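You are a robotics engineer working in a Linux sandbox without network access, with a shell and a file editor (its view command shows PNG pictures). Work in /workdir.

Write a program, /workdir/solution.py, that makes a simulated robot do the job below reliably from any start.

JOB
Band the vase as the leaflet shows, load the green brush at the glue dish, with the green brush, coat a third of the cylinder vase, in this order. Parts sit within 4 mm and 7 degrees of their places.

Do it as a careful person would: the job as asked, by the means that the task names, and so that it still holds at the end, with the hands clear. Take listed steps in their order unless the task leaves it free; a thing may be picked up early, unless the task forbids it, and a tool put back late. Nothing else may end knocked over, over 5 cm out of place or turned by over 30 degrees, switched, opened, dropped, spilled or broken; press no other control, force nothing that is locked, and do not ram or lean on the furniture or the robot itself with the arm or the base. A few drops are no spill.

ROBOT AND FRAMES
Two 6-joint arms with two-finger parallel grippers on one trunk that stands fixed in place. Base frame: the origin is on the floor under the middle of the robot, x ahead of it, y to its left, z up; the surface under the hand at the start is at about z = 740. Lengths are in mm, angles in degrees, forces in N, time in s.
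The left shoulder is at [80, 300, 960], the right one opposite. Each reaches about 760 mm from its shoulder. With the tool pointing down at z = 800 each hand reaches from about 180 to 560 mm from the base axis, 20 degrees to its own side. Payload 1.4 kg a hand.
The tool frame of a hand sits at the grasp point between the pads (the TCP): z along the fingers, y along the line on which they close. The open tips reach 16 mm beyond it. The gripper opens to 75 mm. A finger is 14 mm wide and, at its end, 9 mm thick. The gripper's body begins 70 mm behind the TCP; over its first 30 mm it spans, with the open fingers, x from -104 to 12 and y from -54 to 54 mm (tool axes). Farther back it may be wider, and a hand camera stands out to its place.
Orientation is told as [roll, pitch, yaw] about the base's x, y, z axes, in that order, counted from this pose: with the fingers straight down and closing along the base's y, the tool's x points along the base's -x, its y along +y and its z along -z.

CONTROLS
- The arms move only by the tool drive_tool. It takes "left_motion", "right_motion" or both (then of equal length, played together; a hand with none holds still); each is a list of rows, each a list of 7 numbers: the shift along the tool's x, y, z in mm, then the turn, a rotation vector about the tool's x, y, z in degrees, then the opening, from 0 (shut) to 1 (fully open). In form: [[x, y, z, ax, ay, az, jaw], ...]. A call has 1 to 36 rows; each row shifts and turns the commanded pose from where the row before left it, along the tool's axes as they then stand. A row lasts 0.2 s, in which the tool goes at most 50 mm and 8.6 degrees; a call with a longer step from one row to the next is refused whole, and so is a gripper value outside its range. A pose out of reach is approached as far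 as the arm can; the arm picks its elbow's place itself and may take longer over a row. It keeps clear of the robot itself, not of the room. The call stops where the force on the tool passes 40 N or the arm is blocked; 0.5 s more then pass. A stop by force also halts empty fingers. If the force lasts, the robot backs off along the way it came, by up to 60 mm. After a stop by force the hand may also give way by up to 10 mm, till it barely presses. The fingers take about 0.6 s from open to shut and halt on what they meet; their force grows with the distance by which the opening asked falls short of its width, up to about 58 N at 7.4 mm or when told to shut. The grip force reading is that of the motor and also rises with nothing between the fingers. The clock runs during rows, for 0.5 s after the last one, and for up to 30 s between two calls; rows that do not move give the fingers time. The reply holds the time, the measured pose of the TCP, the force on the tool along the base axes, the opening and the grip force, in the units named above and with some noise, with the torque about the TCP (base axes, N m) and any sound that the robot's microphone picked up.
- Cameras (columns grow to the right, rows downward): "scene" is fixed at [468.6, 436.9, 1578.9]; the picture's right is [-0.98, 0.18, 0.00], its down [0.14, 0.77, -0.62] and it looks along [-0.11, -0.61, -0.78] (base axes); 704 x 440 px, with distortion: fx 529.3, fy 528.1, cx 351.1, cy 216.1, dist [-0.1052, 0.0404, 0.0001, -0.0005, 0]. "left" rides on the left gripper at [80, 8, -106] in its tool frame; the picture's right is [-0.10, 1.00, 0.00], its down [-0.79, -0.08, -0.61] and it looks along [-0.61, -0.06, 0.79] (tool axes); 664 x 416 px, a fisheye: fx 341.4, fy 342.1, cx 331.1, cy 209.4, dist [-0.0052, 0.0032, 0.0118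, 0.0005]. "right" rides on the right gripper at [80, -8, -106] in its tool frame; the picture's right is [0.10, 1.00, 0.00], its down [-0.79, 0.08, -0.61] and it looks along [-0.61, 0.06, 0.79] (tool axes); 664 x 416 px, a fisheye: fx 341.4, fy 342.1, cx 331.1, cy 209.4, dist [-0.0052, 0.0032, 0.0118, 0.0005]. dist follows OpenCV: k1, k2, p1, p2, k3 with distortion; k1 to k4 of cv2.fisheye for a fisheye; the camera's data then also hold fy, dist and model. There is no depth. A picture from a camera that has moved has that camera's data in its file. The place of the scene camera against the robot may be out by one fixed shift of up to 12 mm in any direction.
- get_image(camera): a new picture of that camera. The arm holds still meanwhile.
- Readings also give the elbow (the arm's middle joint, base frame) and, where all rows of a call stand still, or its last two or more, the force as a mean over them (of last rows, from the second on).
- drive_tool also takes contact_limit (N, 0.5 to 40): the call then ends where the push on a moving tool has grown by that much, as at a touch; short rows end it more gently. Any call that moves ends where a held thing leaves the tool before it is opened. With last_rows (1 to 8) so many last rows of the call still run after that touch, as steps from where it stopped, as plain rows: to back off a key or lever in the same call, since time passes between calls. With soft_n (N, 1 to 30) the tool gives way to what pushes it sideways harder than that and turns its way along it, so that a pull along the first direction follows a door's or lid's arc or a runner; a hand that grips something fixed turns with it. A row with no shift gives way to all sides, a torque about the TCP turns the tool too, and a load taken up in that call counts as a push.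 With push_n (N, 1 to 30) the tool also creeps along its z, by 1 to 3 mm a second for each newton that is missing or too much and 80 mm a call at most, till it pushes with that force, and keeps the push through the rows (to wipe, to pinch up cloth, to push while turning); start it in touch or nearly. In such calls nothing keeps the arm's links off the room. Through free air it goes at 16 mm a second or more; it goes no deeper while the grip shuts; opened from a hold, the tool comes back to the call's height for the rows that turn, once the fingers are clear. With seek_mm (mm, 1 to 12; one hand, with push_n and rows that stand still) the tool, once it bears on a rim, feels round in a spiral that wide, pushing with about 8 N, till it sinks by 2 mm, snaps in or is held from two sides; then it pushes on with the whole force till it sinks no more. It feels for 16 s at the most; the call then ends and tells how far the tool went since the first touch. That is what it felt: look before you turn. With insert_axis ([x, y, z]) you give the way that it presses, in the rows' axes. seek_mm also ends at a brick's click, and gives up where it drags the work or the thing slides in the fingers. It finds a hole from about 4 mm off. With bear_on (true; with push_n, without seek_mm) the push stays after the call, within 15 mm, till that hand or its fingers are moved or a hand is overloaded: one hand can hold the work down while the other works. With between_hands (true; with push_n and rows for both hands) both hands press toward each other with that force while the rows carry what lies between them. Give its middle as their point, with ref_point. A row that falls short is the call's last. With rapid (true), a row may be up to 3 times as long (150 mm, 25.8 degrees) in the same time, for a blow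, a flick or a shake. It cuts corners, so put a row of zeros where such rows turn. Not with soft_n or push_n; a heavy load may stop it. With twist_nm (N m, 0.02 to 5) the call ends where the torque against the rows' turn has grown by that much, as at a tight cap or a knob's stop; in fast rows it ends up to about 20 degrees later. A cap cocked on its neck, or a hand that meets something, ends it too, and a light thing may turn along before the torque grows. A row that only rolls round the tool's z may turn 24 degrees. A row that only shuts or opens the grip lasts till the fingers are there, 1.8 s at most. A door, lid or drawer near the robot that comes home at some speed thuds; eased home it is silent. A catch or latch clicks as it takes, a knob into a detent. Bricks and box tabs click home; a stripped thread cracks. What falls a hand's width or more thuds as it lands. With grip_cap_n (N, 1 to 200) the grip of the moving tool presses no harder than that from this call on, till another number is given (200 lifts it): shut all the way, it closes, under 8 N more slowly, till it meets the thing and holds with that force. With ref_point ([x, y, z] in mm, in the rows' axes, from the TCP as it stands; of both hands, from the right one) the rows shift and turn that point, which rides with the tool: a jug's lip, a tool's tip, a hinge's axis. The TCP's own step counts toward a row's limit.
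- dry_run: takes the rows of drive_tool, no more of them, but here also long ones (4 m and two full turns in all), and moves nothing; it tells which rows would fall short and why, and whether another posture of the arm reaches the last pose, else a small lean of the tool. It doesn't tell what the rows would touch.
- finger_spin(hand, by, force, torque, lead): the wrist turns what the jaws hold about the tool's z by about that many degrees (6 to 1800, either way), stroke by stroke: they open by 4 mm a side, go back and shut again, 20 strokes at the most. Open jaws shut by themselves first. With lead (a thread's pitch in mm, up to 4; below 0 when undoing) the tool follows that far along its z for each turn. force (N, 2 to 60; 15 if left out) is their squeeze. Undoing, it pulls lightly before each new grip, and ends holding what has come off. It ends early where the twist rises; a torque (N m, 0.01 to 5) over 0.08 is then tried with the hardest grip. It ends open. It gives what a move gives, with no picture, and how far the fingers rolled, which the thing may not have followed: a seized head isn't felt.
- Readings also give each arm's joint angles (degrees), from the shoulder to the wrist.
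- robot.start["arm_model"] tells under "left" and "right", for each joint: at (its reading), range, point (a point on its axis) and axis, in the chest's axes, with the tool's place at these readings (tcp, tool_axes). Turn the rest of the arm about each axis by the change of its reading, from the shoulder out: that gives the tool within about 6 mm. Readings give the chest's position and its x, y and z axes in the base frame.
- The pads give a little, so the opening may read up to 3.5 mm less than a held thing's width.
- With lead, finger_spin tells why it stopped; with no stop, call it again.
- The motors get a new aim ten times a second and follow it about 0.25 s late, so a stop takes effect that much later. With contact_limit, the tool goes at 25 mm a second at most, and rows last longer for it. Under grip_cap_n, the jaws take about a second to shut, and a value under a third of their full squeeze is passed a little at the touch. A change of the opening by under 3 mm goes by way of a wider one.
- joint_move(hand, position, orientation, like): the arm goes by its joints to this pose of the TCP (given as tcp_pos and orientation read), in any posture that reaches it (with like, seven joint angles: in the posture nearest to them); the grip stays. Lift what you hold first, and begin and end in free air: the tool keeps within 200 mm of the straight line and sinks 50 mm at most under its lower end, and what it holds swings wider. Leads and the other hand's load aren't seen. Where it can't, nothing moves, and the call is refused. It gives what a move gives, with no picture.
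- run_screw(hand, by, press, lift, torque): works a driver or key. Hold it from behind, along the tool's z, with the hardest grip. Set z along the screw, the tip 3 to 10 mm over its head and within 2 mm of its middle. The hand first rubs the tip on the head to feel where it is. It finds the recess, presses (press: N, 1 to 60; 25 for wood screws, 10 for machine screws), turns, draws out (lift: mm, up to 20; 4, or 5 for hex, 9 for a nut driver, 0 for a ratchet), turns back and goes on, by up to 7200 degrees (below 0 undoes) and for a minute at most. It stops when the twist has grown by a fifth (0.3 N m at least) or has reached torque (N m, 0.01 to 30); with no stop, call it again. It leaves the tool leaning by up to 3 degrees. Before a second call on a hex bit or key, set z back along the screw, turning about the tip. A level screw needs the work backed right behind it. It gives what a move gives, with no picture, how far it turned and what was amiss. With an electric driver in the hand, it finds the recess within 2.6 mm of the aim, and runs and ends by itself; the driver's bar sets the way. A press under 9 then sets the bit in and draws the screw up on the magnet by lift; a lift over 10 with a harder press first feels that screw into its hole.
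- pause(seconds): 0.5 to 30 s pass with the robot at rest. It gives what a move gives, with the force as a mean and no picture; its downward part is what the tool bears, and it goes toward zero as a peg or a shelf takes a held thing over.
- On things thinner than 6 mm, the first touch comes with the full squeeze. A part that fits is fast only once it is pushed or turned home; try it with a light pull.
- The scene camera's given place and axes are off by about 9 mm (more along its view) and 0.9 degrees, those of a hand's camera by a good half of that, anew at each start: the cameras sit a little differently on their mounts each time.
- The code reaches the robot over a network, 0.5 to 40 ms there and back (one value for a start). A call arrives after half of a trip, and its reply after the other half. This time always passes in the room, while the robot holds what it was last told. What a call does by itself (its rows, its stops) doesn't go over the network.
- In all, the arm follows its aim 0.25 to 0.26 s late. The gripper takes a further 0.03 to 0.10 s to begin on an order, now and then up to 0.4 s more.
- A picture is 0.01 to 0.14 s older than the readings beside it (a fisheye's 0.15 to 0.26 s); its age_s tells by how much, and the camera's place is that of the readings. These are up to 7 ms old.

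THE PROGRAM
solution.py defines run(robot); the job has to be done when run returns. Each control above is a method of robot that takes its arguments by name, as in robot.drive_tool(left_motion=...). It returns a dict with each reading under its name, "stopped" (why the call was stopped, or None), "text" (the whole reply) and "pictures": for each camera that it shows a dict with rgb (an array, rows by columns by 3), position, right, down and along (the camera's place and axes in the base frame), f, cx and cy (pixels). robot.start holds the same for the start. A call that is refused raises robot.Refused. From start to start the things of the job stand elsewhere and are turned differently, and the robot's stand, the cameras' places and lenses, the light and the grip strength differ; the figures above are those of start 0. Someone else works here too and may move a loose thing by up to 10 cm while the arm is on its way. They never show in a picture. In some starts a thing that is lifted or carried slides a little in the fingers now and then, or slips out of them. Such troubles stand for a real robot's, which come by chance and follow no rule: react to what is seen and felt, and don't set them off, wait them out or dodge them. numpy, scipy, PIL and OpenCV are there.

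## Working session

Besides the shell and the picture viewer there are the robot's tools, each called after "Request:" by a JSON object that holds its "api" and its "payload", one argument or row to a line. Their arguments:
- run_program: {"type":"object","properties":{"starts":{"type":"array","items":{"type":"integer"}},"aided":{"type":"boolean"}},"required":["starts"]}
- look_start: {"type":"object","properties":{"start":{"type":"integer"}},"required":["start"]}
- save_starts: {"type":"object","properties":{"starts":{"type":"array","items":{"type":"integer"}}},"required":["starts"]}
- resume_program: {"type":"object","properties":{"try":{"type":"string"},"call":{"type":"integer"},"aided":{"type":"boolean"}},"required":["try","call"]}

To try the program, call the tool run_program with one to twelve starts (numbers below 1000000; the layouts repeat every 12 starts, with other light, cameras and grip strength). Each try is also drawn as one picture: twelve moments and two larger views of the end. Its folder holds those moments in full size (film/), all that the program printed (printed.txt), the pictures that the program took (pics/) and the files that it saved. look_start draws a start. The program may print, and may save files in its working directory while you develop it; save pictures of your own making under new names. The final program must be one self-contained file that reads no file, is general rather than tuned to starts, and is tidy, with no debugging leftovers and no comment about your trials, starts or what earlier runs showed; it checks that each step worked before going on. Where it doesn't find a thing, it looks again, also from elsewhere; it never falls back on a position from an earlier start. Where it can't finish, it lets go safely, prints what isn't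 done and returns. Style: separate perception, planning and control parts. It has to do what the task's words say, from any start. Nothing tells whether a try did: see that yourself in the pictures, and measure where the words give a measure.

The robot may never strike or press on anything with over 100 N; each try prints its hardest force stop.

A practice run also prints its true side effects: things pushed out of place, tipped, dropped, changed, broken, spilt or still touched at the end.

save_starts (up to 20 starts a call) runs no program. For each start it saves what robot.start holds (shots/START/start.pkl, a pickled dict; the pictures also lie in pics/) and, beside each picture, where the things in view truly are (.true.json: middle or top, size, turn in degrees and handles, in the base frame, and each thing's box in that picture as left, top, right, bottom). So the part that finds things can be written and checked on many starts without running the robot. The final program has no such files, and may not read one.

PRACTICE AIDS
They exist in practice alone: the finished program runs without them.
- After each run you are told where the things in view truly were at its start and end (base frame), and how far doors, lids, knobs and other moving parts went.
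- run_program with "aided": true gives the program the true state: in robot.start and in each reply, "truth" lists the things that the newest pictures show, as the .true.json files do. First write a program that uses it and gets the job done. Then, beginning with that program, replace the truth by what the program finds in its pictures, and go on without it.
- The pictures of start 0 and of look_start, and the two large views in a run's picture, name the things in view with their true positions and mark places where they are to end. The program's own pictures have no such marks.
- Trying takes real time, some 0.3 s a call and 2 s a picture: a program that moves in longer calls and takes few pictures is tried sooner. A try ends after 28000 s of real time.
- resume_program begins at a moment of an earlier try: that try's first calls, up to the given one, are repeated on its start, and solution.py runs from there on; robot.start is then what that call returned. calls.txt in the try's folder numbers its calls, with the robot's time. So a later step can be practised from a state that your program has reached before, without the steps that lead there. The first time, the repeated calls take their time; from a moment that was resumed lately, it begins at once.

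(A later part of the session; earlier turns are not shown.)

```bash
cd /workdir && cat src/35_shapes.py src/36_search.py
```

```text
# ======================================================================================
# Perception: what the things look like
# ======================================================================================

TABLE_Z = 740.0
BOARD_Z, BOARD_HALF, BOARD_RIM = 748.0, np.array([200.0, 110.0]), 2.2


def finger_shape(hand, opening):
    """The fingers' outline as the hand's camera sees it, in the tool frame."""
    outer = np.array([(7.5, 2.1, 13.4), (7.5, 6.8, -12.7), (7.5, 22.5, -50.5)])
    inner = np.array([(0.1, 0, 15.4), (-4.1, 0, 15.2), (-16.4, 0, 1.6), (-43.1, 0, -39.0)])
    tip = np.array([(7.5, 0.3, 13.7), (7.5, 1.7, 13.7)])
    style = dict(change=BRIGHTER, contrast=0.04)
    lines = []
    for side in (-1, 1):
        for corners, counts, outward in ((outer, (12, 24), side * Y), (inner, (4, 12, 10), -side * Y), (tip, (3,), Z)):
            corners = (corners + opening / 2 * Y) * [1, side, 1]
            lines += [Outline.line(a, b, count, outward, **style) for a, b, count in zip(corners, corners[1:], counts)]
    side = SIDE[hand]
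    lines.append(Outline.line((7.5, side * (opening / 2 - 15), -63.9), (7.5, side * (opening / 2 - 30), -63.9), 8, Z, **style))
    lines.append(Outline.line((0.6, -side, -70.55), (0.6, -13 * side, -70.55), 8, Z, **style))
    outline = Outline.join(lines)
    return lambda eye: outline


def rectangle_sides(half):
    corners = np.c_[np.multiply(half, [[1, 1], [-1, 1], [-1, -1], [1, -1]]), np.zeros(4)]
    return [(a, b, np.cross(unit(b - a), Z)) for a, b in zip(corners, np.roll(corners, -1, axis=0))]


def board_shape(eye):
    """The board's far edges against the table and the near edges of its felt; the frame is on its top."""
    lines = []
    for a, b, outward in rectangle_sides(BOARD_HALF):
        count = int(length(b - a) / 6)
        if (eye - a) @ outward > -0.1 * eye[2]:
            inset = BOARD_RIM * outward
            lines.append(Outline.line(a - inset, b - inset, count, outward, change=-BLUER, contrast=0.015))
        else:
            lines.append(Outline.line(a, b, count, outward, change=unit(BRIGHTER - BLUER), contrast=0.04))
    return Outline.join(lines)


NEAR, FAR, ROUND = (0, 80), (80, 180), (0, 180)


def circle(eye, radius, z, count, arc=ROUND, **style):
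    """A circle about z, or the part of it that lies between two angles from the eye's side."""
    turns = (np.arange(count) + 0.5) / count * 360 - 180
    angles = (heading(eye) + turns[(abs(turns) >= arc[0]) & (abs(turns) <= arc[1])]) * RAD
    outward = np.c_[np.cos(angles), np.sin(angles), np.zeros(len(angles))]
    return Outline.of(radius * outward + z * Z, np.cross(Z, outward), outward, **style)


def flanks(eye, radius, bottom, top, count, **style):
    """The two lines along which the eye grazes a cylinder about z."""
    spread = math.degrees(math.acos(min(radius / max(math.hypot(eye[0], eye[1]), 1e-6), 1)))
    sides = [direction(heading(eye) + sign * spread) for sign in (-1, 1)]
    return Outline.join(Outline.line(radius * side + bottom * Z, radius * side + top * Z, count, side, keep=spread > 45, **style)
                        for side in sides)


def elevation_of(eye, z):
    return math.degrees(math.atan2(eye[2] - z, math.hypot(eye[0], eye[1])))


def band_shape(height, rim, bore):
    def shape(eye):
        above = elevation_of(eye, height)
        return Outline.join([
            flanks(eye, 29.5, 2, height - 2, 4 if above > 25 else 8, contrast=0.025),
            circle(eye, 29.5, 0, 36, NEAR, contrast=0.02, keep=above < 68),
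            circle(eye, rim, height, 44, NEAR, change=-BRIGHTER, contrast=0.03, keep=above > 8),
            circle(eye, rim, height, 44, FAR if above > 0 else NEAR, contrast=0.03),
            circle(eye, bore, height, 44, change=BRIGHTER, contrast=0.03, keep=above > 14)])
    return shape


def vase_shape(eye):
    above = elevation_of(eye, 145)
    glass = dict(change=unit(BRIGHTER + BLUER), contrast=0.02)
    return Outline.join([
        flanks(eye, 25.1, 3, 142, 24, **glass),
        circle(eye, 24.3, 0, 40, NEAR if elevation_of(eye, 0) > 0 else FAR, contrast=0.015),
        circle(eye, 22.0, 8.7, 30, NEAR if elevation_of(eye, 8.7) > 0 else FAR, **glass),
        circle(eye, 25.2, 145, 40, FAR if above > 0 else NEAR, contrast=0.015),
        circle(eye, 24.8, 145, 40, NEAR, change=-BRIGHTER, contrast=0.012, keep=above > 8)])


def pedestal_shape(eye):
    above = elevation_of(eye, 64)
    return Outline.join([
        circle(eye, 51.6, 0, 64, NEAR, contrast=0.015),
        circle(eye, 51.5, 5.9, 64, (80, 125), contrast=0.015),
        flanks(eye, 31.0, 50, 62, 4, contrast=0.015),
        circle(eye, 30.1, 47.7, 30, NEAR, change=BRIGHTER, contrast=0.012),
        circle(eye, 31.2, 64, 44, FAR, contrast=0.015, keep=above > 5),
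        circle(eye, 31.2, 64, 44, NEAR, change=-BRIGHTER, contrast=0.012, keep=above > 12),
        circle(eye, 25.1, 64, 44, FAR, change=BRIGHTER, contrast=0.015, keep=above > 18),
        circle(eye, 26.1, 50.6, 44, (115, 180), change=-BRIGHTER, contrast=0.015, keep=above > 25)])


def lathed(sections):
    """Points on a body along x, from its elliptic sections: x, half width and half thickness."""
    angles = np.arange(20) * 18 * RAD
    return (np.array(sections, float)[:, None] * np.c_[np.ones(20), np.cos(angles), np.sin(angles)]).reshape(-1, 3)


def silhouette(eye, bodies, count):
    """The outline that some convex bodies around the origin show together. Each is given by its points and its style."""
    sight = unit(-eye)
    side = unit(np.cross(sight, X + 1e-3 * Y))

    def flat(points):
        return ((points - eye) @ np.c_[side, np.cross(sight, side)] / ((points - eye) @ sight)[:, None]).astype(np.float32)

    hulls = [points[cv2.convexHull(flat(points), returnPoints=False)[:, 0]] for points, _ in bodies]
    spans = [np.linalg.norm(unit(np.roll(hull, -1, axis=0) - eye) - unit(hull - eye), axis=1) ** 0.7 for hull in hulls]
    spacing, outlines = sum(span.sum() for span in spans) / count, []
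    for hull, span, (_, style) in zip(hulls, spans, bodies):
        ends = np.cumsum(span)
        marks = np.arange(spacing / 2, ends[-1], spacing)
        edge = np.searchsorted(ends, marks)
        along = (np.roll(hull, -1, axis=0) - hull)[edge]
        points = hull[edge] + along * (1 - (ends[edge] - marks) / span[edge])[:, None]
        outward = unit(np.cross(along, points - eye))
        others = [flat(other) for other in hulls if other is not hull]
        clear = [all(cv2.pointPolygonTest(other, point.tolist(), False) < 0 for other in others) for point in flat(points + 0.3 * outward)]
        outlines.append(Outline.of(points, unit(along), outward, keep=np.array(clear, bool), **style))
    return Outline.join(outlines)


HANDLE = lathed([(x, radius, radius) for x, radius in ((-106.2, 0.9), (-104.2, 2.2), (-69, 3.62), (-29, 4.92), (11, 5.58), (43.2, 4.9))])
FERRULE = lathed([(43.2, 4.35, 4.35), (80.3, 9.6, 2.2)])
BRISTLES = lathed([(80.3, 9.6, 2.2), (94, 10.9, 2.2), (106.2, 10.1, 0.8)])
BRUSH_TIP, BRUSH_HALF_WIDTH = 106.0, 10.0


def brush_shape(eye):
    """The brush, with x toward its bristles and z across their flat face."""
    across = unit(np.cross(X, eye))
    collar = 43.2 * X + 4.5 * np.cross(across, X)
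    end_on = abs(unit(eye - collar)[0]) > 0.85
    plain = dict(contrast=0.02)
    green, gold = (plain, plain) if end_on else (dict(change=-GREENER, contrast=0.012), dict(change=BLUER, contrast=0.025))
    return Outline.join([silhouette(eye, [(HANDLE, green), (FERRULE, gold), (BRISTLES, plain)], 130),
                         Outline.line(collar - 2.5 * across, collar + 2.5 * across, 5, X, change=-BLUER, contrast=0.025, keep=not end_on)])


def gripper_shape(hand, opening):
    """The front part of a hand's fingers as another camera sees it, in the tool frame."""
    def shape(eye):
        outline = silhouette(eye, [(hull, dict(change=BRIGHTER, contrast=0.03)) for hull in gripper_hulls(hand, opening)[:4]], 160)
        return outline.only(outline.points[:, 2] > -45)
    return shape


GLUE_HALF, GLUE_CORNER, GLUE_LEVEL = np.array([28.7, 57.7]), 18.4, 9.6
DISH_HALF, DISH_HEIGHT = np.array([32.0, 64.0]), 26.0


def dish_shape(eye):
    """The edge of the glue, which is bluer than the glass around it."""
    style = dict(change=-unit(BLUER + 0.25 * BRIGHTER), contrast=0.012)
    lines = []
    for a, b, outward in rectangle_sides(GLUE_HALF - GLUE_CORNER):
        corner = np.array([direction(heading(outward) + angle) for angle in (12, 34, 56, 78)])
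        out = GLUE_CORNER * outward + GLUE_LEVEL * Z
        lines += [Outline.line(a + out, b + out, round(length(b - a) / 4), outward, **style),
                  Outline.of(b + GLUE_CORNER * corner + GLUE_LEVEL * Z, np.cross(Z, corner), corner, **style)]
    return Outline.join(lines)


LEAFLET_HALF_WIDTH, LEAFLET_LENGTH = 210.0, 297.0
LEAFLET_SHEET = pose(turn(61 * X), (0, 0, 6))


def leaflet_shape(eye):
    """The sheet's edges, its ruled lines and its one large round figure; the frame is under its lower edge."""
    w, h = LEAFLET_HALF_WIDTH, LEAFLET_LENGTH
    lines = [Outline.line((-w, 0, 0), (w, 0, 0), 40, -Y, change=-BRIGHTER, contrast=0.03),
             Outline.line((-w, h, 0), (w, h, 0), 20, Y, change=-BRIGHTER, contrast=0.03),
             Outline.line((-200, 140, 0), (200, 140, 0), 30, Y, contrast=0.015),
             *(Outline.line((x, 8, 0), (x, 265, 0), 20, X, contrast=0.015) for x in (-w, -68, 68, w))]
    figure = circle(X, 51.5, 0, 30, change=BRIGHTER, contrast=0.03)
    return Outline.join([*lines, figure.at(pose(position=(135, 65, 0)))]).at(LEAFLET_SHEET)


@dataclass(eq=False)
class Kind:
    """What is known of a thing beforehand. A round thing's frame is at the middle of its foot, with z up its axis."""
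    name: str
    shape: Callable
    solids: list
    radius: float = 0.0
    height: float = 0.0
    balls: np.ndarray = None
    weight: float = 0.0
    grip_width: float = 0.0

    def middle(self, frame):
        return carry(frame, self.height / 2 * Z)


def ball_ring(radius, z, size, count):
    return np.array([(*(radius * direction(angle) + z * Z), size) for angle in np.arange(count) * 360 / count])


PEDESTAL = Kind("pedestal", pedestal_shape, [drum(52, 0, 11), drum(32, 0, 18), drum(20, 0, 48), drum(31.5, 47, 64)], 52, 64,
                np.vstack([ball_ring(46, 6, 6, 14), ball_ring(22, 55, 9, 8)]), 4.3, 62.0)
VASE = Kind("vase", vase_shape, [drum(25, 0, 145)], 25, 145,
            np.vstack([ball_row((0, 0, 25, 25), (0, 0, 120, 25), 5), ball_ring(18, 7, 7, 8), ball_ring(18, 138, 7, 8)]), 2.0, 49.4)
WIDE_BAND = Kind("wide band", band_shape(20, 29.5, 26.5), [drum(29, 0, 20)], 29, 20, ball_ring(20, 10, 10, 8), 0.3, 55.8)
LIPPED_BAND = Kind("lipped band", band_shape(16, 28.6, 21.5), [drum(29, 0, 16)], 29, 16, ball_ring(21, 8, 8, 8), 0.3, 55.8)
BRUSH = Kind("brush", brush_shape, [block((-106, -5, -5), (60, 5, 5)), block((60, -10, -4), (106, 10, 4))],
             balls=np.vstack([ball_row((-102, 0, 0, 4), (55, 0, 0, 6), 12), ball_row((70, 0, 0, 8), (98, 0, 0, 9), 3)]), weight=0.15)
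DISH = Kind("glue dish", dish_shape, [block((*-DISH_HALF, 0), (*DISH_HALF, DISH_HEIGHT))])
LEAFLET = Kind("leaflet", leaflet_shape, [block((-212, -8, -50), (212, 299, 1)).at(LEAFLET_SHEET), block((-212, 60, 0), (212, 192, 100)),
                                          block((-212, 120, 0), (212, 192, 220))])
BOARD_SOLIDS = [block((*-BOARD_HALF, -8), (*BOARD_HALF, 0)), block((-82, -100, 0), (-68, -60, 24)), block((18, -100, 0), (32, -60, 24))]
BRUSH_ON_RESTS = pose(position=(-12, -80, 23))
KINDS = (LEAFLET, PEDESTAL, VASE, WIDE_BAND, LIPPED_BAND, BRUSH, DISH)
SCREENS = {PEDESTAL: drum(31, 48, 63), WIDE_BAND: drum(30, 0, 20), LIPPED_BAND: drum(30, 0, 16)}


@dataclass
class Seat:
    """Where a part belongs on its base: the heights there at which its foot enters and comes to rest,
    and by how much it may miss the mouth."""
    base: Kind
    mouth: float
    rest: float
    slack: float


SEATS = {VASE: Seat(PEDESTAL, 64, 50, 1.5), WIDE_BAND: Seat(VASE, 145, 14, 0.8), LIPPED_BAND: Seat(VASE, 145, 132, 0.8)}


def shape_among(kinds, places):
    """The outline of some things as one shape, in the first one's frame, less what the others hide of it."""
    to_first = inverse(places[kinds[0]])

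    def shape(eye):
        outlines = []
        for kind in kinds:
            frame = to_first @ places[kind]
            outline = kind.shape(local(frame, eye)).at(frame)
            sights = outline.points[:, None] + unit(eye - outline.points)[:, None] * np.arange(3, 100, 4)[:, None]
            for other in SCREENS.keys() & places.keys() - {kind}:
                clear = SCREENS[other].at(to_first @ places[other]).distance(sights).min(axis=1) > 0
                outline, sights = outline.only(clear), sights[clear]
            outlines.append(outline)
        return Outline.join(outlines)
    return shape


# ======================================================================================
# Perception: searching for things
# ======================================================================================

AREA_LOW, AREA_HIGH = np.array([100.0, -560.0]), np.array([900.0, 560.0])


def level_grid(low, high, spacing, z):
    """Points on a level, by rows of y and columns of x."""
    xs, ys = np.meshgrid(np.arange(low[0], high[0], spacing), np.arange(low[1], high[1], spacing))
    return np.stack([xs, ys, np.full(xs.shape, z)], axis=-1)


def find_board(views):
    """Roughly the board's pose, with its y away from the robot."""
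    spacing = 4.0
    grid = level_grid(AREA_LOW, AREA_HIGH, spacing, BOARD_Z)
    evidence = np.zeros(grid.shape[:2], np.float32)
    for view in views:
        pixels = view.project(grid)
        light, blue, green = np.moveaxis(view.sample(view.colour, pixels), -1, 0)
        felt = (blue > 0.16 * light) & (light > 0.22) & (np.abs(green) < 0.1 * light)
        evidence += (felt - 0.6 * (light > 0.7) * ~felt) * view.sees(grid, pixels)
    offsets = level_grid((-232, -232), (233, 233), spacing, 0)
    best, board = -np.inf, None
    for yaw in np.arange(-180, 0, 1.5):
        inside = np.clip((BOARD_HALF - np.abs(local(flat_pose(0, 0, 0, yaw), offsets)[..., :2])).min(-1) / spacing, 0, 1)
        scores = cv2.filter2D(np.clip(evidence, -1, 1), -1, (inside / inside.sum()).astype(np.float32), borderType=cv2.BORDER_CONSTANT)
        if scores.max() > best:
            best, board = scores.max(), flat_pose(*grid.reshape(-1, 3)[scores.argmax()], yaw)
    return board


USUAL_EYE = np.array([220.0, 0.0, 300.0])
CHANCE_SUPPORT = 0.2


def frames_of(rotations, positions):
    frames = np.zeros(np.shape(positions)[:-1] + (4, 4)) + np.eye(4)
    frames[..., :3, :3], frames[..., :3, 3] = rotations, positions
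    return frames


def turns(vectors):
    return Rotation.from_rotvec(vectors, degrees=True).as_matrix()


def beyond_board(board, places):
    """How far places lie outside the board, and which way."""
    on_board = local(board, places)[..., :2]
    beyond = (on_board - np.clip(on_board, -BOARD_HALF, BOARD_HALF)) @ board[:3, :2].T
    return np.linalg.norm(beyond, axis=-1), unit(beyond)


def on_ground(board, places):
    return np.c_[places[:, :2], np.where(beyond_board(board, places)[0] > 0, TABLE_Z, BOARD_Z)]


def standing(board, places, radius):
    """Poses of a round thing that stands at these places: on the board, on the table, or aslant on the board's edge."""
    gap, outward = beyond_board(board, places)
    slope = np.arcsin((BOARD_Z - TABLE_Z) / (radius + gap)) * ((gap > 0) & (gap < radius))
    height = np.where(gap > 0, TABLE_Z + radius * np.sin(slope), BOARD_Z)
    return frames_of(turns(np.cross(Z, outward) * slope[:, None] / RAD), np.c_[places[:, :2], height])


def lying(places, yaws):
    """Level poses at all these places with all these headings."""
    return frames_of(turns(np.outer(yaws, Z)), np.repeat(places[:, None], len(yaws), axis=1)).reshape(-1, 4, 4)


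def toppled(board, leaflet):
    """Poses of the vase lying flat or leaning on the leaflet."""
    ground = on_ground(board, level_grid(AREA_LOW, AREA_HIGH, 10.0, TABLE_Z).reshape(-1, 3))
    poses = [lying(ground, np.arange(0, 360, 15)) @ pose(turn(90 * Y), (-VASE.height / 2, 0, VASE.radius))]
    if leaflet is not None:
        bases = lying(ground[np.abs(local(leaflet, ground)[:, 1] + 50) < 75], heading(leaflet[:3, 1]) + np.arange(-60, 61, 12))
        for tilt in range(20, 76, 7):
            leaning = bases @ pose(turn(tilt * Y), VASE.radius * math.sin(tilt * RAD) * Z)
            rim = local(leaflet @ LEAFLET_SHEET, (leaning @ (0, 0, VASE.height, 1))[:, :3])
            poses.append(leaning[(np.abs(rim[:, 2] - 18) < 16) & (np.abs(rim[:, 0]) < LEAFLET_HALF_WIDTH + 20)])
    return np.concatenate(poses)


def most_coloured(views, places, colour, count):
    """The places that show most of a colour, in the views that see them."""
    total, seen = np.zeros(len(places)), np.zeros(len(places))
    for view in views:
        pixels = view.project(places)
        visible = view.sees(places, pixels)
        total += visible * colour(*view.sample(view.colour, pixels).T)
        seen += visible
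    return places[np.argsort(-total / (seen + 0.7))[:count]]


def rough_scores(views, kind, frames, count, reach):
    """For many poses of a thing, how much better than chance some of its outline points find an edge within reach."""
    outline = kind.shape(USUAL_EYE)
    outline = outline.only(np.linspace(0, len(outline.points) - 1, min(count, len(outline.points))).astype(int))
    scores = np.zeros(len(frames))
    for view, first in itertools.product(views, range(0, len(frames), 4000)):
        batch = frames[first:first + 4000]
        rotations, origins = batch[:, :3, :3], batch[:, :3, 3]
        if kind.radius:
            axes = rotations[:, :, 2]
            across = unit(np.cross(axes, view.eye - origins))
            rotations = np.stack([np.cross(across, axes), across, axes], axis=-1)
        points, tangents, outward = (part @ np.swapaxes(rotations, 1, 2) for part in (outline.points, outline.tangents, outline.outward))
        points = points + origins[:, None]
        pixels = view.project(points)
        visible = view.sees(points, pixels)
        along = unit(view.project((points + tangents)[visible]) - pixels[visible])
        facing = np.sign(dot(np.cross(tangents[visible], points[visible] - view.eye), outward[visible]))
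        normals = along[:, ::-1] * [1, -1] * facing[:, None]
        which = np.nonzero(visible)
        strength = np.max([view.edge_strength(pixels[visible] + offset * normals, normals, outline.change[which[1]].astype(np.float32))
                           for offset in np.arange(-reach, reach + 1, 2)], axis=0)
        sureness = strength ** 2 / (strength ** 2 + outline.contrast[which[1]] ** 2)
        scores[first:first + 4000] += np.bincount(which[0], sureness - CHANCE_SUPPORT, len(batch))
    return scores


def merit(match):
    return (match.support - CHANCE_SUPPORT) * math.sqrt(match.seen)


def search(views, kind, frames, spread, count=4):
    """Matches of a thing near the few of these poses that the pictures bear out best, the best first."""
    frames = frames[np.argsort(-rough_scores(views, kind, frames, 16, 2))[:300]]
    steps = np.random.default_rng(0).normal(0, np.multiply(spread, 0.6), (6, len(frames), 6)).reshape(-1, 6)
    frames = np.tile(frames, (6, 1, 1))
    frames = frames_of(turns(steps[:, 3:]) @ frames[:, :3, :3], frames[:, :3, 3] + steps[:, :3])
    frames = frames[np.argsort(-rough_scores(views, kind, frames, 64, 1))]
    matches = []
    while len(frames) and len(matches) < count:
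        matches.append(align(views, kind.shape, frames[0], spread, 150))
        long_axis = 2 if kind.radius else 0
        alike = (np.linalg.norm(frames[:, :3, 3] - frames[0, :3, 3], axis=1) < 14) & (frames[:, :3, long_axis] @ frames[0, :3, long_axis] > 0.9)
        frames = frames[~alike]
    return sorted(matches, key=merit, reverse=True)


def likely_poses(views, kind, board, leaflet):
    """Poses in which a thing may rest, and how far its true pose may be from the nearest of them."""
    places = level_grid(AREA_LOW, AREA_HIGH, 5.0, TABLE_Z).reshape(-1, 3)
    if leaflet is not None:
        places = places[np.any(np.abs(local(leaflet, places)[:, :2] - (0, 95)) > (LEAFLET_HALF_WIDTH, 95), axis=1)]
    if kind is LEAFLET:
        places = carry(board, level_grid((-160, 105), (160, 235), 6.0, TABLE_Z - BOARD_Z).reshape(-1, 3))
        return lying(places, heading(board[:3, 0]) + np.arange(-15, 16, 2)), (4, 4, 1, 0.3, 0.3, 1.2)
    if kind is DISH:
        places = on_ground(board, places) + GLUE_LEVEL * Z
        places = most_coloured(views, places, lambda light, blue, green: light * (abs(blue - 0.085 * light) < 0.045 * light), 900)
        return lying(places - GLUE_LEVEL * Z, np.arange(0, 180, 7.5)), (3, 3, 1, 0.3, 0.3, 4)
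    if kind is BRUSH:
        places = np.vstack([places + (dx, dx, z) for dx in (0, 2.5) for z in (6, 14, 22, 31)])
        places = most_coloured(views, places, lambda light, blue, green: np.minimum(green, 0.06), 400)
        return lying(places, np.arange(0, 360, 4)), (4, 4, 4, 3, 3, 2.5)
    slant = 200 / (kind.radius + kind.height)
    return standing(board, places, kind.radius), (3, 3, 2, slant, slant, 0)
```

```bash
cd /workdir && cat src/45_scene.py src/50_room.py src/52_plans.py src/54_grasps.py
```

```text
# ======================================================================================
# Perception: where the things are
# ======================================================================================

SURE_MERIT, SURE_SUPPORT, LEAST_SUPPORT = 4.3, 0.42, 0.33
LEVEL_SPREAD = np.array([3.0, 3.0, 0.8, 0.4, 0.4, 1.0])
ASLANT_SPREAD = np.array([3.0, 3.0, 2.0, 2.0, 2.0, 1.0])
LOOSE_SPREAD = np.array([4.0, 4.0, 4.0, 2.5, 2.5, 2.5])
GRIP_SPREAD = (2.5, 1.0, 2.5, 1.5, 4.0, 1.5)


def align_thing(views, kind, places, spread, rolls=(0,)):
    """The best match of a thing near its believed place; for the brush, of several turns about its length."""
    guesses = [places[kind] @ pose(turn(roll * X)) for roll in rolls]
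    matches = [align(views, shape_among([kind], {**places, kind: guess}), guess, spread, 200) for guess in guesses]
    return max(matches, key=lambda match: match.support)


def anchored(view, shape, frame, spread):
    """A copy of a view that is placed by how it sees a shape with a known pose, and how well that was seen."""
    match, view = align([view], shape, frame, spread, 600), copy.copy(view)
    view.pose = frame @ inverse(match.pose) @ view.pose
    return view, match.support * (match.seen > 20)


class Scene:
    """The believed poses of the things that are at rest and not lost."""

    def __init__(self):
        self.calibration = Calibration()
        self.places = {}
        self.traces = {}
        self.seated = set()

    def lose(self, kind, place):
        self.places.pop(kind, None)
        self.seated.discard(kind)
        self.traces[kind] = place

    def lift(self, kind):
        """Note that a thing is no longer at rest, and give where it was."""
        self.lose(kind, self.places[kind])
        return self.traces[kind]

    def last_seen(self, kinds):
        """The place on the ground near which one of these things was last seen, or None."""
        for kind in kinds:
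            if kind in self.traces:
                return on_ground(self.calibration.board, self.traces[kind][None, :3, 3])[0]
        return None

    def ground(self):
        return [TABLE, BOARD_SOLIDS[0].at(self.calibration.board)]

    def solids(self, without=()):
        rests = [solid.at(self.calibration.board) for solid in BOARD_SOLIDS[1:]]
        return rests + [solid.at(place) for kind, place in self.places.items() if kind not in without for solid in kind.solids]

    def unexplored(self, missing):
        """Solids that cover all places where the missing things may stand."""
        heights = [kind.height + SEATS[VASE].rest * (kind is VASE and kind in self.traces) for kind in missing]
        solids = [block((-420, -200, 0), (320, 200, max(height, DISH_HEIGHT) + 5)) for height in heights]
        if LEAFLET in missing:
            solids.append(block((-330, -20, -200), (330, 320, 0)).at(pose(position=(0, 135, -8)) @ LEAFLET_SHEET))
        return [replace(solid.at(self.calibration.board), opaque=False) for solid in solids]

    def is_level(self, place):
        ground = on_ground(self.calibration.board, place[None, :3, 3])[0]
        return tilt_of(place) < 3.5 and abs(place[2, 3] - ground[2]) < 4.5

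    def levelled(self, place):
        ground = on_ground(self.calibration.board, place[None, :3, 3])[0]
        return flat_pose(*ground, heading(place[:3, 0]))

    def find(self, views, kinds):
        """Search the pictures for some things, and note those that are found beyond doubt."""
        board, found = self.calibration.board, []
        for kind in sorted(kinds, key=KINDS.index):
            leaflet = self.places.get(LEAFLET)
            matches = search(views, kind, *likely_poses(views, kind, board, leaflet))
            if kind is VASE and merit(matches[0]) < 1.4 * SURE_MERIT:
                matches += search(views, kind, toppled(board, leaflet), np.full(6, 4.0))
            if kind is BRUSH:
                matches = [align_thing(views, kind, {kind: matches[0].pose}, ASLANT_SPREAD, range(-75, 91, 15))]
            sure = [match for match in matches if merit(match) > SURE_MERIT and match.support > SURE_SUPPORT]
            if kind is LEAFLET and sure:
                self.places[kind] = self.levelled(sure[0].pose)
            found += [(kind, match) for match in sure]
        for kind, match in sorted(found, key=lambda entry: -entry[1].support):
            taken = [other.middle(place) for other, place in self.places.items() if other.radius]
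            if kind not in self.places and all(length(kind.middle(match.pose) - middle) > 20 for middle in taken if kind.radius):
                self.places[kind] = match.pose
                self.confirm(views, kind)
        for kind, seat in SEATS.items():
            if kind in kinds and kind not in self.places and seat.base in self.tower():
                self.check_seat(views, kind, SURE_SUPPORT)

    def tower(self):
        """The pedestal and the parts that have been seen to sit on it."""
        return [kind for kind in (PEDESTAL, *SEATS) if kind in self.places and (kind is PEDESTAL or kind in self.seated)]

    def confirm(self, views, kind, spread=None):
        """Look for a thing at its believed place and correct that. A thing that is not there counts as lost."""
        group = self.tower() if kind in self.tower() else [kind]
        guess = before = self.places[group[0]]
        usual = LOOSE_SPREAD if kind is BRUSH else ASLANT_SPREAD
        if kind is not BRUSH and self.is_level(before):
            guess, usual = self.levelled(before), LEVEL_SPREAD
        match = align(views, shape_among(group, self.places), guess, usual if spread is None else spread, 500)
        there = match.support > LEAST_SUPPORT and match.seen > 20
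        for member in group:
            if there:
                self.places[member] = match.pose @ inverse(before) @ self.places[member]
            else:
                self.lift(member)
        return there

    def check_seat(self, views, kind, least_support=LEAST_SUPPORT):
        """See how a part that has been let go sits on its base. A part that is not there counts as lost."""
        seat, tower = SEATS[kind], self.tower()
        seated = self.places[seat.base] @ pose(position=seat.rest * Z)
        places = {**self.places, kind: seated}
        views = [anchored(view, shape_among(tower, places), places[PEDESTAL], (3, 3, 2, 0.6, 0.6, 0.5))[0] for view in views]
        heights = np.r_[seat.rest, np.arange(seat.rest + 7, seat.mouth + 4, 7)]
        guesses = [self.places[seat.base] @ pose(position=height * Z) for height in heights]
        matches = [align_thing(views, kind, {**places, kind: guess}, (1.5, 1.5, 2, 2, 2, 0)) for guess in guesses]
        best = max(matches, key=lambda match: match.support + 0.05 * (match is matches[0]))
        self.lose(kind, seated)
        if best.support > least_support and best.seen > 15:
            off_seat = inverse(seated) @ best.pose
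            if length(off_seat[:3, 3]) < 2.5 + 1.5 * seat.slack and tilt_of(off_seat) < 5:
                self.seated.add(kind)
            self.places[kind] = seated if kind in self.seated else best.pose
        return kind in self.seated

    def in_hand(self, views, kind, tool, guess, spread):
        """A held thing's pose in the tool frame, or None where the pictures do not show it there."""
        places = {**self.places, kind: tool @ guess}
        matches = []
        for wider in (1, 3):
            matches.append(align_thing(views, kind, places, spread_about(tool, np.multiply(spread, (wider, 1, wider, 1, wider, 1)), places[kind])))
            if matches[-1].support > 0.55:
                break
        best = max(matches, key=lambda match: match.support)
        return inverse(tool) @ best.pose if best.support > LEAST_SUPPORT and best.seen > 20 else None


def shows_glue(view, brush):
    """Whether the bristles of the brush at a pose have lost their yellow to the glue; None where they are not seen."""
    bristles = carry(brush, box_points(range(87, 102, 2), (-4, 0, 4), [0]))
    if view.sees(bristles).mean() < 0.7:
        return None
    light, blue, _ = view.sample(view.colour, view.project(bristles)).T
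    return bool(np.median(blue / light) > -0.35)


class Approach:
    """Follows a held part and the mouth that it is to enter. Each camera compares the two for itself,
    so that the cameras' own places do not matter."""

    def __init__(self, scene, kind, in_hand):
        self.scene, self.kind, self.seat = scene, kind, SEATS[kind]
        self.seen = {hand: (in_hand, scene.places[self.seat.base]) for hand in HANDS}

    def measure(self, views, tool, doubt):
        """From the part's foot to the mouth, and the turn that makes their axes parallel; or None."""
        base, offsets, weights, leans, lean_weights = self.seat.base, [], [], [], []
        for hand, view in views.items():
            in_hand, base_pose = self.seen[hand]
            shift = base_pose @ inverse(self.scene.places[base])
            places = {kind: shift @ self.scene.places[kind] for kind in self.scene.tower()} | {self.kind: tool @ in_hand}
            mouth = pose(position=carry(base_pose, self.seat.mouth * Z))
            priors = {self.kind: np.diag(np.square([doubt, doubt, doubt, 1.5, 1.5, 0])),
                      base: spread_about(mouth, (doubt, doubt, doubt, 0.4, 0.4, 0), base_pose)}
            part, target = (align_thing([view], kind, places, prior) for kind, prior in priors.items())
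            if min(part.support, target.support) < LEAST_SUPPORT or min(part.seen, target.seen) < 15:
                continue
            self.seen[hand] = inverse(tool) @ part.pose, target.pose
            foot, mouth = part.pose[:3, 3], carry(target.pose, self.seat.mouth * Z)
            along = (mouth - view.eye) / 140
            covariance = (part.covariance_at(foot, priors[self.kind] * 4) + target.covariance_at(mouth, priors[base] * 4)
                          + (0.04 * np.eye(3) + 0.5 * np.outer(along, along)) * (along @ along))
            offsets.append(mouth - foot)
            weights.append(np.linalg.inv(covariance))
            leans.append(turn_between(part.pose[:3, 2], target.pose[:3, 2]))
            lean_weights.append(np.outer(unit(along), unit(along)) + 0.25 * np.eye(3))
        return (weighted_mean(offsets, weights), weighted_mean(leans, lean_weights)) if offsets else None


def weighted_mean(vectors, weights):
    return np.linalg.solve(np.sum(weights, axis=0), np.einsum("kij,kj->i", weights, vectors))


# ======================================================================================
# Planning: what is in the way, and ways around it
# ======================================================================================

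TABLE = block((-2000, -2000, 0), (2000, 2000, TABLE_Z))
TRUNK = [block((-300, -410, 858), (163, 410, 897)), block((-300, -200, 0), (110, 200, 860)), block((-150, -60, 890), (40, 60, 1700)),
         *(drum(58, 890, 1015).at(flat_pose(65, 300 * side, 0)) for side in (-1, 1))]


def ball_distance(points, balls):
    squares = dot(points, points)[..., None] - 2 * points @ balls[:, :3].T + dot(balls[:, :3], balls[:, :3])
    return (np.sqrt(np.abs(squares)) - balls[:, 3]).min(-1)


@dataclass
class Space:
    """The room as one arm finds it. `on_tool` is balls in its tool frame, `other_arm` balls in the base frame."""
    calibration: Calibration
    hand: str
    on_tool: np.ndarray
    ground: list
    solids: list
    other_arm: np.ndarray

    def joints_for(self, tool, slack=0.0):
        return self.calibration.joints_for(self.hand, tool, slack=slack)

    def tool_at(self, joints):
        return self.calibration.frames(self.hand, joints)[..., 6, :, :]

    def balls_at(self, joints):
        return body_balls(self.calibration.frames(self.hand, joints), self.on_tool)

    def clearance(self, joints, grace=0.0):
        """The least gap to anything, for one posture or an array of them. Small parts may be nearer the ground by `grace`."""
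        balls = self.balls_at(joints)
        centres, radii = balls[..., :3], balls[..., 3]
        gaps = np.min([solid.distance(centres) for solid in self.ground], axis=0) + grace * (radii < 9.5)
        gaps = np.min([gaps, ball_distance(centres, self.other_arm) - 10] + [solid.distance(centres) for solid in self.solids], axis=0)
        free = len(ARM_BALLS[1]) + len(ARM_BALLS[2])
        gaps[..., free:] = np.min([gaps[..., free:]] + [solid.distance(centres[..., free:, :]) for solid in TRUNK], axis=0)
        return (gaps - radii).min(-1)

    def effort(self, tools, least_gap=4.0, grace=0.0):
        """How awkward some poses of the tool are together: infinite where one is out of reach or too near something."""
        postures = []
        for tool in tools:
            postures.append(self.joints_for(tool))
            if postures[-1] is None:
                return math.inf
        postures = np.array(postures)
        gap = self.clearance(postures, grace).min()
        if gap < least_gap:
            return math.inf
        margins = np.minimum(postures - JOINT_LOW, JOINT_HIGH - postures).min(0)
        cramped = np.maximum((8, 8, 25, 10, 12, 8) - margins, 0).sum()
        return max(22 - gap, 0) + 0.6 * cramped + 0.04 * np.abs(postures[:, 4:] - JOINT_ZERO[4:]).mean(0) @ (2, 1)

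    def in_sight(self, eye, point):
        """Whether nothing stands between an eye and the surroundings of a point."""
        sight = np.linspace(eye, point + 75 * unit(eye - point), 14)
        gaps = [solid.distance(sight) for solid in self.solids + TRUNK if solid.opaque] + [ball_distance(sight, self.other_arm)]
        return np.min(gaps) > 15

    def line(self, start, tool, slack=1.5):
        """Postures that take the tool straight from a posture to a pose, or None."""
        origin = self.tool_at(start)
        step = difference(tool, origin)
        count = math.ceil(max(length(step[:3]) / 12, length(step[3:]) / 4, 1))
        path = [start] + [self.joints_for(blend(origin, tool, k / count), slack) for k in range(1, count + 1)]
        return None if any(joints is None for joints in path) else np.array(path)

    def is_clear(self, corners, margin):
        """Whether a way keeps its margin, which may shrink toward ends that are themselves near something."""
        path = spaced(np.array(corners), 1.5)
        gaps = self.clearance(path)
        travel = np.r_[0, np.cumsum(joint_travel(np.diff(path, axis=0)))]
        needed = np.minimum(gaps[0] - 1.5 + 0.7 * travel, gaps[-1] - 1.5 + 0.7 * (travel[-1] - travel))
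        return bool(np.all(gaps >= np.minimum(needed, margin)))

    def route(self, start, goal, margin=22.0):
        """A short clear way between two postures, or None."""
        if self.is_clear([start, goal], margin):
            return spaced(np.array([start, goal]), 2.0)
        rng = np.random.default_rng(0)
        for scatter in (8, 16, 30):
            shares = np.sort(rng.uniform(0, 1, (150, 2, 1)), axis=1)
            bends = rng.normal(0, scatter, (150, 1, 6)) + rng.normal(0, scatter / 2, (150, 2, 6)) + scatter * UPWARD
            stops = np.clip(start + (goal - start) * shares + bends, JOINT_LOW, JOINT_HIGH)
            ways = [np.array([start, *pair, goal]) for pair in stops[self.clearance(stops).min(1) > margin]]
            for way in sorted(ways, key=lambda w: joint_travel(np.diff(w, axis=0)).sum())[:40]:
                if self.is_clear(way, margin):
                    return spaced(way, 2.0)
        return None


UPWARD = np.array([0, -0.7, -0.2, 0.3, 0, 0])


def joint_travel(change):
    """How far a change of posture moves the hand, counted in degrees of the shoulder."""
    return np.linalg.norm(change * np.array([1, 1, 1, 0.6, 0.5, 0.3]), axis=-1)


def spaced(corners, spacing):
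    """Postures at even steps along a way that is given by its corners."""
    legs = [np.linspace(a, b, math.ceil(joint_travel(b - a) / spacing + 1e-6) + 1)[1:] for a, b in zip(corners, corners[1:])]
    return np.vstack([corners[:1], *legs])


# ======================================================================================
# Planning: where to look from
# ======================================================================================

def bearing_from(hand, point):
    return heading(np.asarray(point) - (60, 300 * SIDE[hand], 0))


def joint_margin(joints):
    return float(np.minimum(joints - JOINT_LOW, JOINT_HIGH - joints).min())


def viewpoints(space, point, distance, elevation, bearing=None):
    """Postures from which the hand's camera has a point in plain view, those nearest to the wish first."""
    mount = space.calibration.mount[space.hand]
    aim = mount[:3, :3] @ turn(15 * X) @ Z
    ahead = bearing_from(space.hand, point)
    bearing = ahead if bearing is None else bearing
    options = itertools.product(ahead + np.arange(-100, 101, 12.5), range(-30, 70, 8), (1.0, 1.2, 1.45, 1.8))
    def cost(option):
        yaw, tilt, farther = option
        return abs(wrap(yaw - bearing)) * 0.6 + abs(67 - tilt - elevation) + 60 * (farther - 1)
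    for yaw, tilt, farther in sorted(options, key=cost):
        rotation = tool_rotation(yaw, tilt)
        eye = point - rotation @ aim * distance * farther
        joints = space.joints_for(pose(rotation, eye - rotation @ mount[:3, 3]))
        if joints is not None and joint_margin(joints) > 3 and space.clearance(joints) > 25 and space.in_sight(eye, point):
            yield joints


def parking_pose(hand):
    return pose(tool_rotation(0), (275, 320 * SIDE[hand], 985))


def lookouts(board, near=None):
    """The rounds of a search, each a list of looks: hand, point, distance and elevation."""
    rounds = [(("right", 0, 0, 380, 55), ("right", 170, -20, 330, 75), ("left", 0, 0, 380, 55), ("left", -250, 0, 330, 55)),
              (("left", -120, -90, 300, 70), ("left", -330, 110, 300, 45), ("right", 220, 90, 300, 60)),
              (("right", -120, 100, 330, 45), ("right", 260, -90, 300, 80), ("left", 120, -110, 330, 60))]
    if near is not None:
        yield [(hand, near, 320, 55) for hand in HANDS]
    for looks in rounds:
        yield [(hand, carry(board, (x, y, 0)), distance, elevation) for hand, x, y, distance, elevation in looks]


# ======================================================================================
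# Planning: how to take the parts and where to build
# ======================================================================================

HOVER, LIFT = 22.0, 35.0
FINGER_GRACE = 12.0
SPINS = np.arange(0, 360, 10.0)


@dataclass
class Grasp:
    """How to take a thing: its pose in the tool frame, the fingers' opening on it and before it,
    from how far back along them to come, and how the hand's camera may correct that pose."""
    in_hand: np.ndarray
    width: float
    dislike: float = 0.0
    opening: float = FULL_OPENING
    hand: str = ""
    stand_off: float = 60.0
    spread: tuple = GRIP_SPREAD


def hold(tilt, height, in_tool):
    """A round thing's pose in the frame of a tilted tool, where its axis at some height passes a point."""
    return pose(position=in_tool) @ inverse(pose(tool_rotation(0, tilt), height * Z))


def clasps(kind):
    """The ways to hold a round thing across its middle."""
    if kind is VASE:
        for tilt in (25, 35, 45, 55):
            under_palm = (60 - kind.radius * math.sin(tilt * RAD)) / math.cos(tilt * RAD)
            yield Grasp(hold(tilt, kind.height - under_palm, -2 * X), kind.grip_width, abs(tilt - 27) / 5)
        for tilt, height in itertools.product((63, 70, 77, 84, 88, 92), (64, 72, 80)):
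            yield Grasp(hold(tilt, height, 7 * Z - 2 * X), kind.grip_width, tilt / 6)
    else:
        for tilt, higher in itertools.product((-15, -5, 5, 15, 25, 35, 45), (0, 3)):
            yield Grasp(hold(tilt, max(kind.height - 1, 19) + higher, -4 * X), kind.grip_width, abs(tilt - 30) / 4 + higher)


def pinches(band):
    """The ways to hold a band by its wall, which need less room but only serve to move it."""
    for tilt, side in itertools.product((-20, -10, 5, 20), (-1, 1)):
        yield Grasp(hold(tilt, 20, side * (band.radius - 2) * Y - 4 * X), 4.0, abs(tilt - 10) / 6, opening=30.0)


def squared(kind, in_hand, grasp):
    """A thing's pose in the tool frame once the closing fingers have pushed it square between them."""
    axis = in_hand[:3, 2 if kind.radius else 0]
    turned = pose(turn(turn_between(axis, axis * (1, 0, 1)))) @ in_hand
    return shifted(turned, Y * (grasp.in_hand[1, 3] - turned[1, 3]))


def spun(frame, spin):
    return frame @ pose(turn(spin * Z))


def depth_of_reach(kind, in_hand):
    """How far a held part can follow its axis into its seat before the vase's top nears the palm."""
    seat = SEATS[kind]
    depths = np.arange(seat.mouth - seat.rest, 0, -2.0)
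    if seat.base is not VASE:
        return depths[0]
    hand = np.vstack([PLATE_BALLS, HOUSING_BALLS])
    gaps = [(drum(VASE.radius, -200, depth).at(in_hand).distance(hand[:, :3]) - hand[:, 3]).min() for depth in depths]
    return depths[np.argmax(np.array(gaps) > 3)]


def best_arrival(space, in_hand, frame, depth):
    """The least effort and the spin with which a held round thing can come down its axis to below a frame."""
    def effort(spin):
        end = spun(frame, spin) @ pose(position=-depth * Z) @ inverse(in_hand)
        return space.effort([shifted(end, (depth + HOVER) * frame[:3, 2]), end, backed_off(end, 80)], grace=FINGER_GRACE)
    return min((effort(spin), spin) for spin in SPINS)


def seat_of(scene, kind, in_hand):
    """The frame of the mouth that a part's foot has to reach, and how far it then goes down."""
    seat = SEATS[kind]
    return scene.places[seat.base] @ pose(position=seat.mouth * Z), depth_of_reach(kind, in_hand)


def best_departure(space, kind, place, in_hand):
    """The least effort with which a round thing can be taken, and the spin and the stand-off for it."""
    top = max(carry(place, kind.balls[:, :3])[:, 2] + kind.balls[:, 3])
    options = []
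    for spin in SPINS:
        tool = spun(place, spin) @ inverse(in_hand)
        stand_off = float(np.clip((top + 35 - tool[2, 3]) / max(-tool[2, 2], 0.01), 60, 130))
        options.append((space.effort([tool, backed_off(tool, stand_off), shifted(tool, LIFT * Z)], grace=FINGER_GRACE), spin, stand_off))
    return min(options)


def plan_grasp(scene, kind, place, grasps, space_for, site=None):
    """The easiest grasp of a round thing with which it can also be put on a site or else on its seat; or None."""
    least, best = math.inf, None
    for grasp, hand in itertools.product(sorted(grasps, key=lambda grasp: grasp.dislike), HANDS):
        if grasp.dislike >= least:
            break
        effort, spin, stand_off = best_departure(space_for(hand, [kind], grasp.opening), kind, place, grasp.in_hand)
        effort += grasp.dislike
        if effort < least:
            goal, beside = ((site, 0.0), [kind]) if site is not None else (seat_of(scene, kind, grasp.in_hand), [kind, VASE])
            effort += best_arrival(space_for(hand, beside, grasp.opening), grasp.in_hand, *goal)[0]
        if effort < least:
            least, best = effort, replace(grasp, in_hand=spun(grasp.in_hand, -spin), hand=hand, stand_off=stand_off)
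    return best


def reach_from(hand, point):
    return length(np.subtract(point[:2], (60, 300 * SIDE[hand])))


def is_good_site(scene, place):
    """Whether the vase can be built up and coated on a pedestal that stands there."""
    before_leaflet = -local(scene.places[LEAFLET], place[:3, 3])[1]
    return (scene.is_level(place) and before_leaflet > 55
            and 330 < reach_from("right", place[:3, 3]) < 560 and 420 < reach_from("left", place[:3, 3]) < 670)


def free_sites(scene, kind, place):
    """Places on the board for a thing, first those with room, in easy reach and near to where it is."""
    points = carry(scene.calibration.board, level_grid((-160, -70), (161, 71), 14.0, 0).reshape(-1, 3))
    gaps = np.min([solid.distance(points + 8 * Z) for solid in scene.solids([kind])], axis=0) - kind.radius
    ways = np.linalg.norm(points - place[:3, 3], axis=1)
    right, left = (np.array([reach_from(hand, point) for point in points]) for hand in ("right", "left"))
    strains = np.maximum(right - 490, 0) + (np.maximum(left - 600, 0) if kind is PEDESTAL else np.maximum(260 - right, 0))
    inside = np.all(np.abs(local(scene.calibration.board, points)[:, :2]) < BOARD_HALF - kind.radius - 4, axis=1)
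    order = np.argsort(np.maximum(55 - gaps, 0) + 0.15 * ways + 0.5 * strains)
    sites = [flat_pose(*points[k]) for k in order if gaps[k] > 12 and inside[k]]
    return [site for site in sites if kind is not PEDESTAL or is_good_site(scene, site)]


def plan_move(scene, kind, space_for):
    """A grasp and a site that bring the pedestal to where the vase can be built, or a band to where it can be clasped."""
    for site in free_sites(scene, kind, scene.places[kind])[:24:3]:
        if kind is PEDESTAL or plan_grasp(scene, kind, site, clasps(kind), space_for):
            grasps = clasps(kind) if kind.height > WIDE_BAND.height else [*clasps(kind), *pinches(kind)]
            grasp = plan_grasp(scene, kind, scene.places[kind], grasps, space_for, site)
            if grasp:
                return grasp, site
    return None
```

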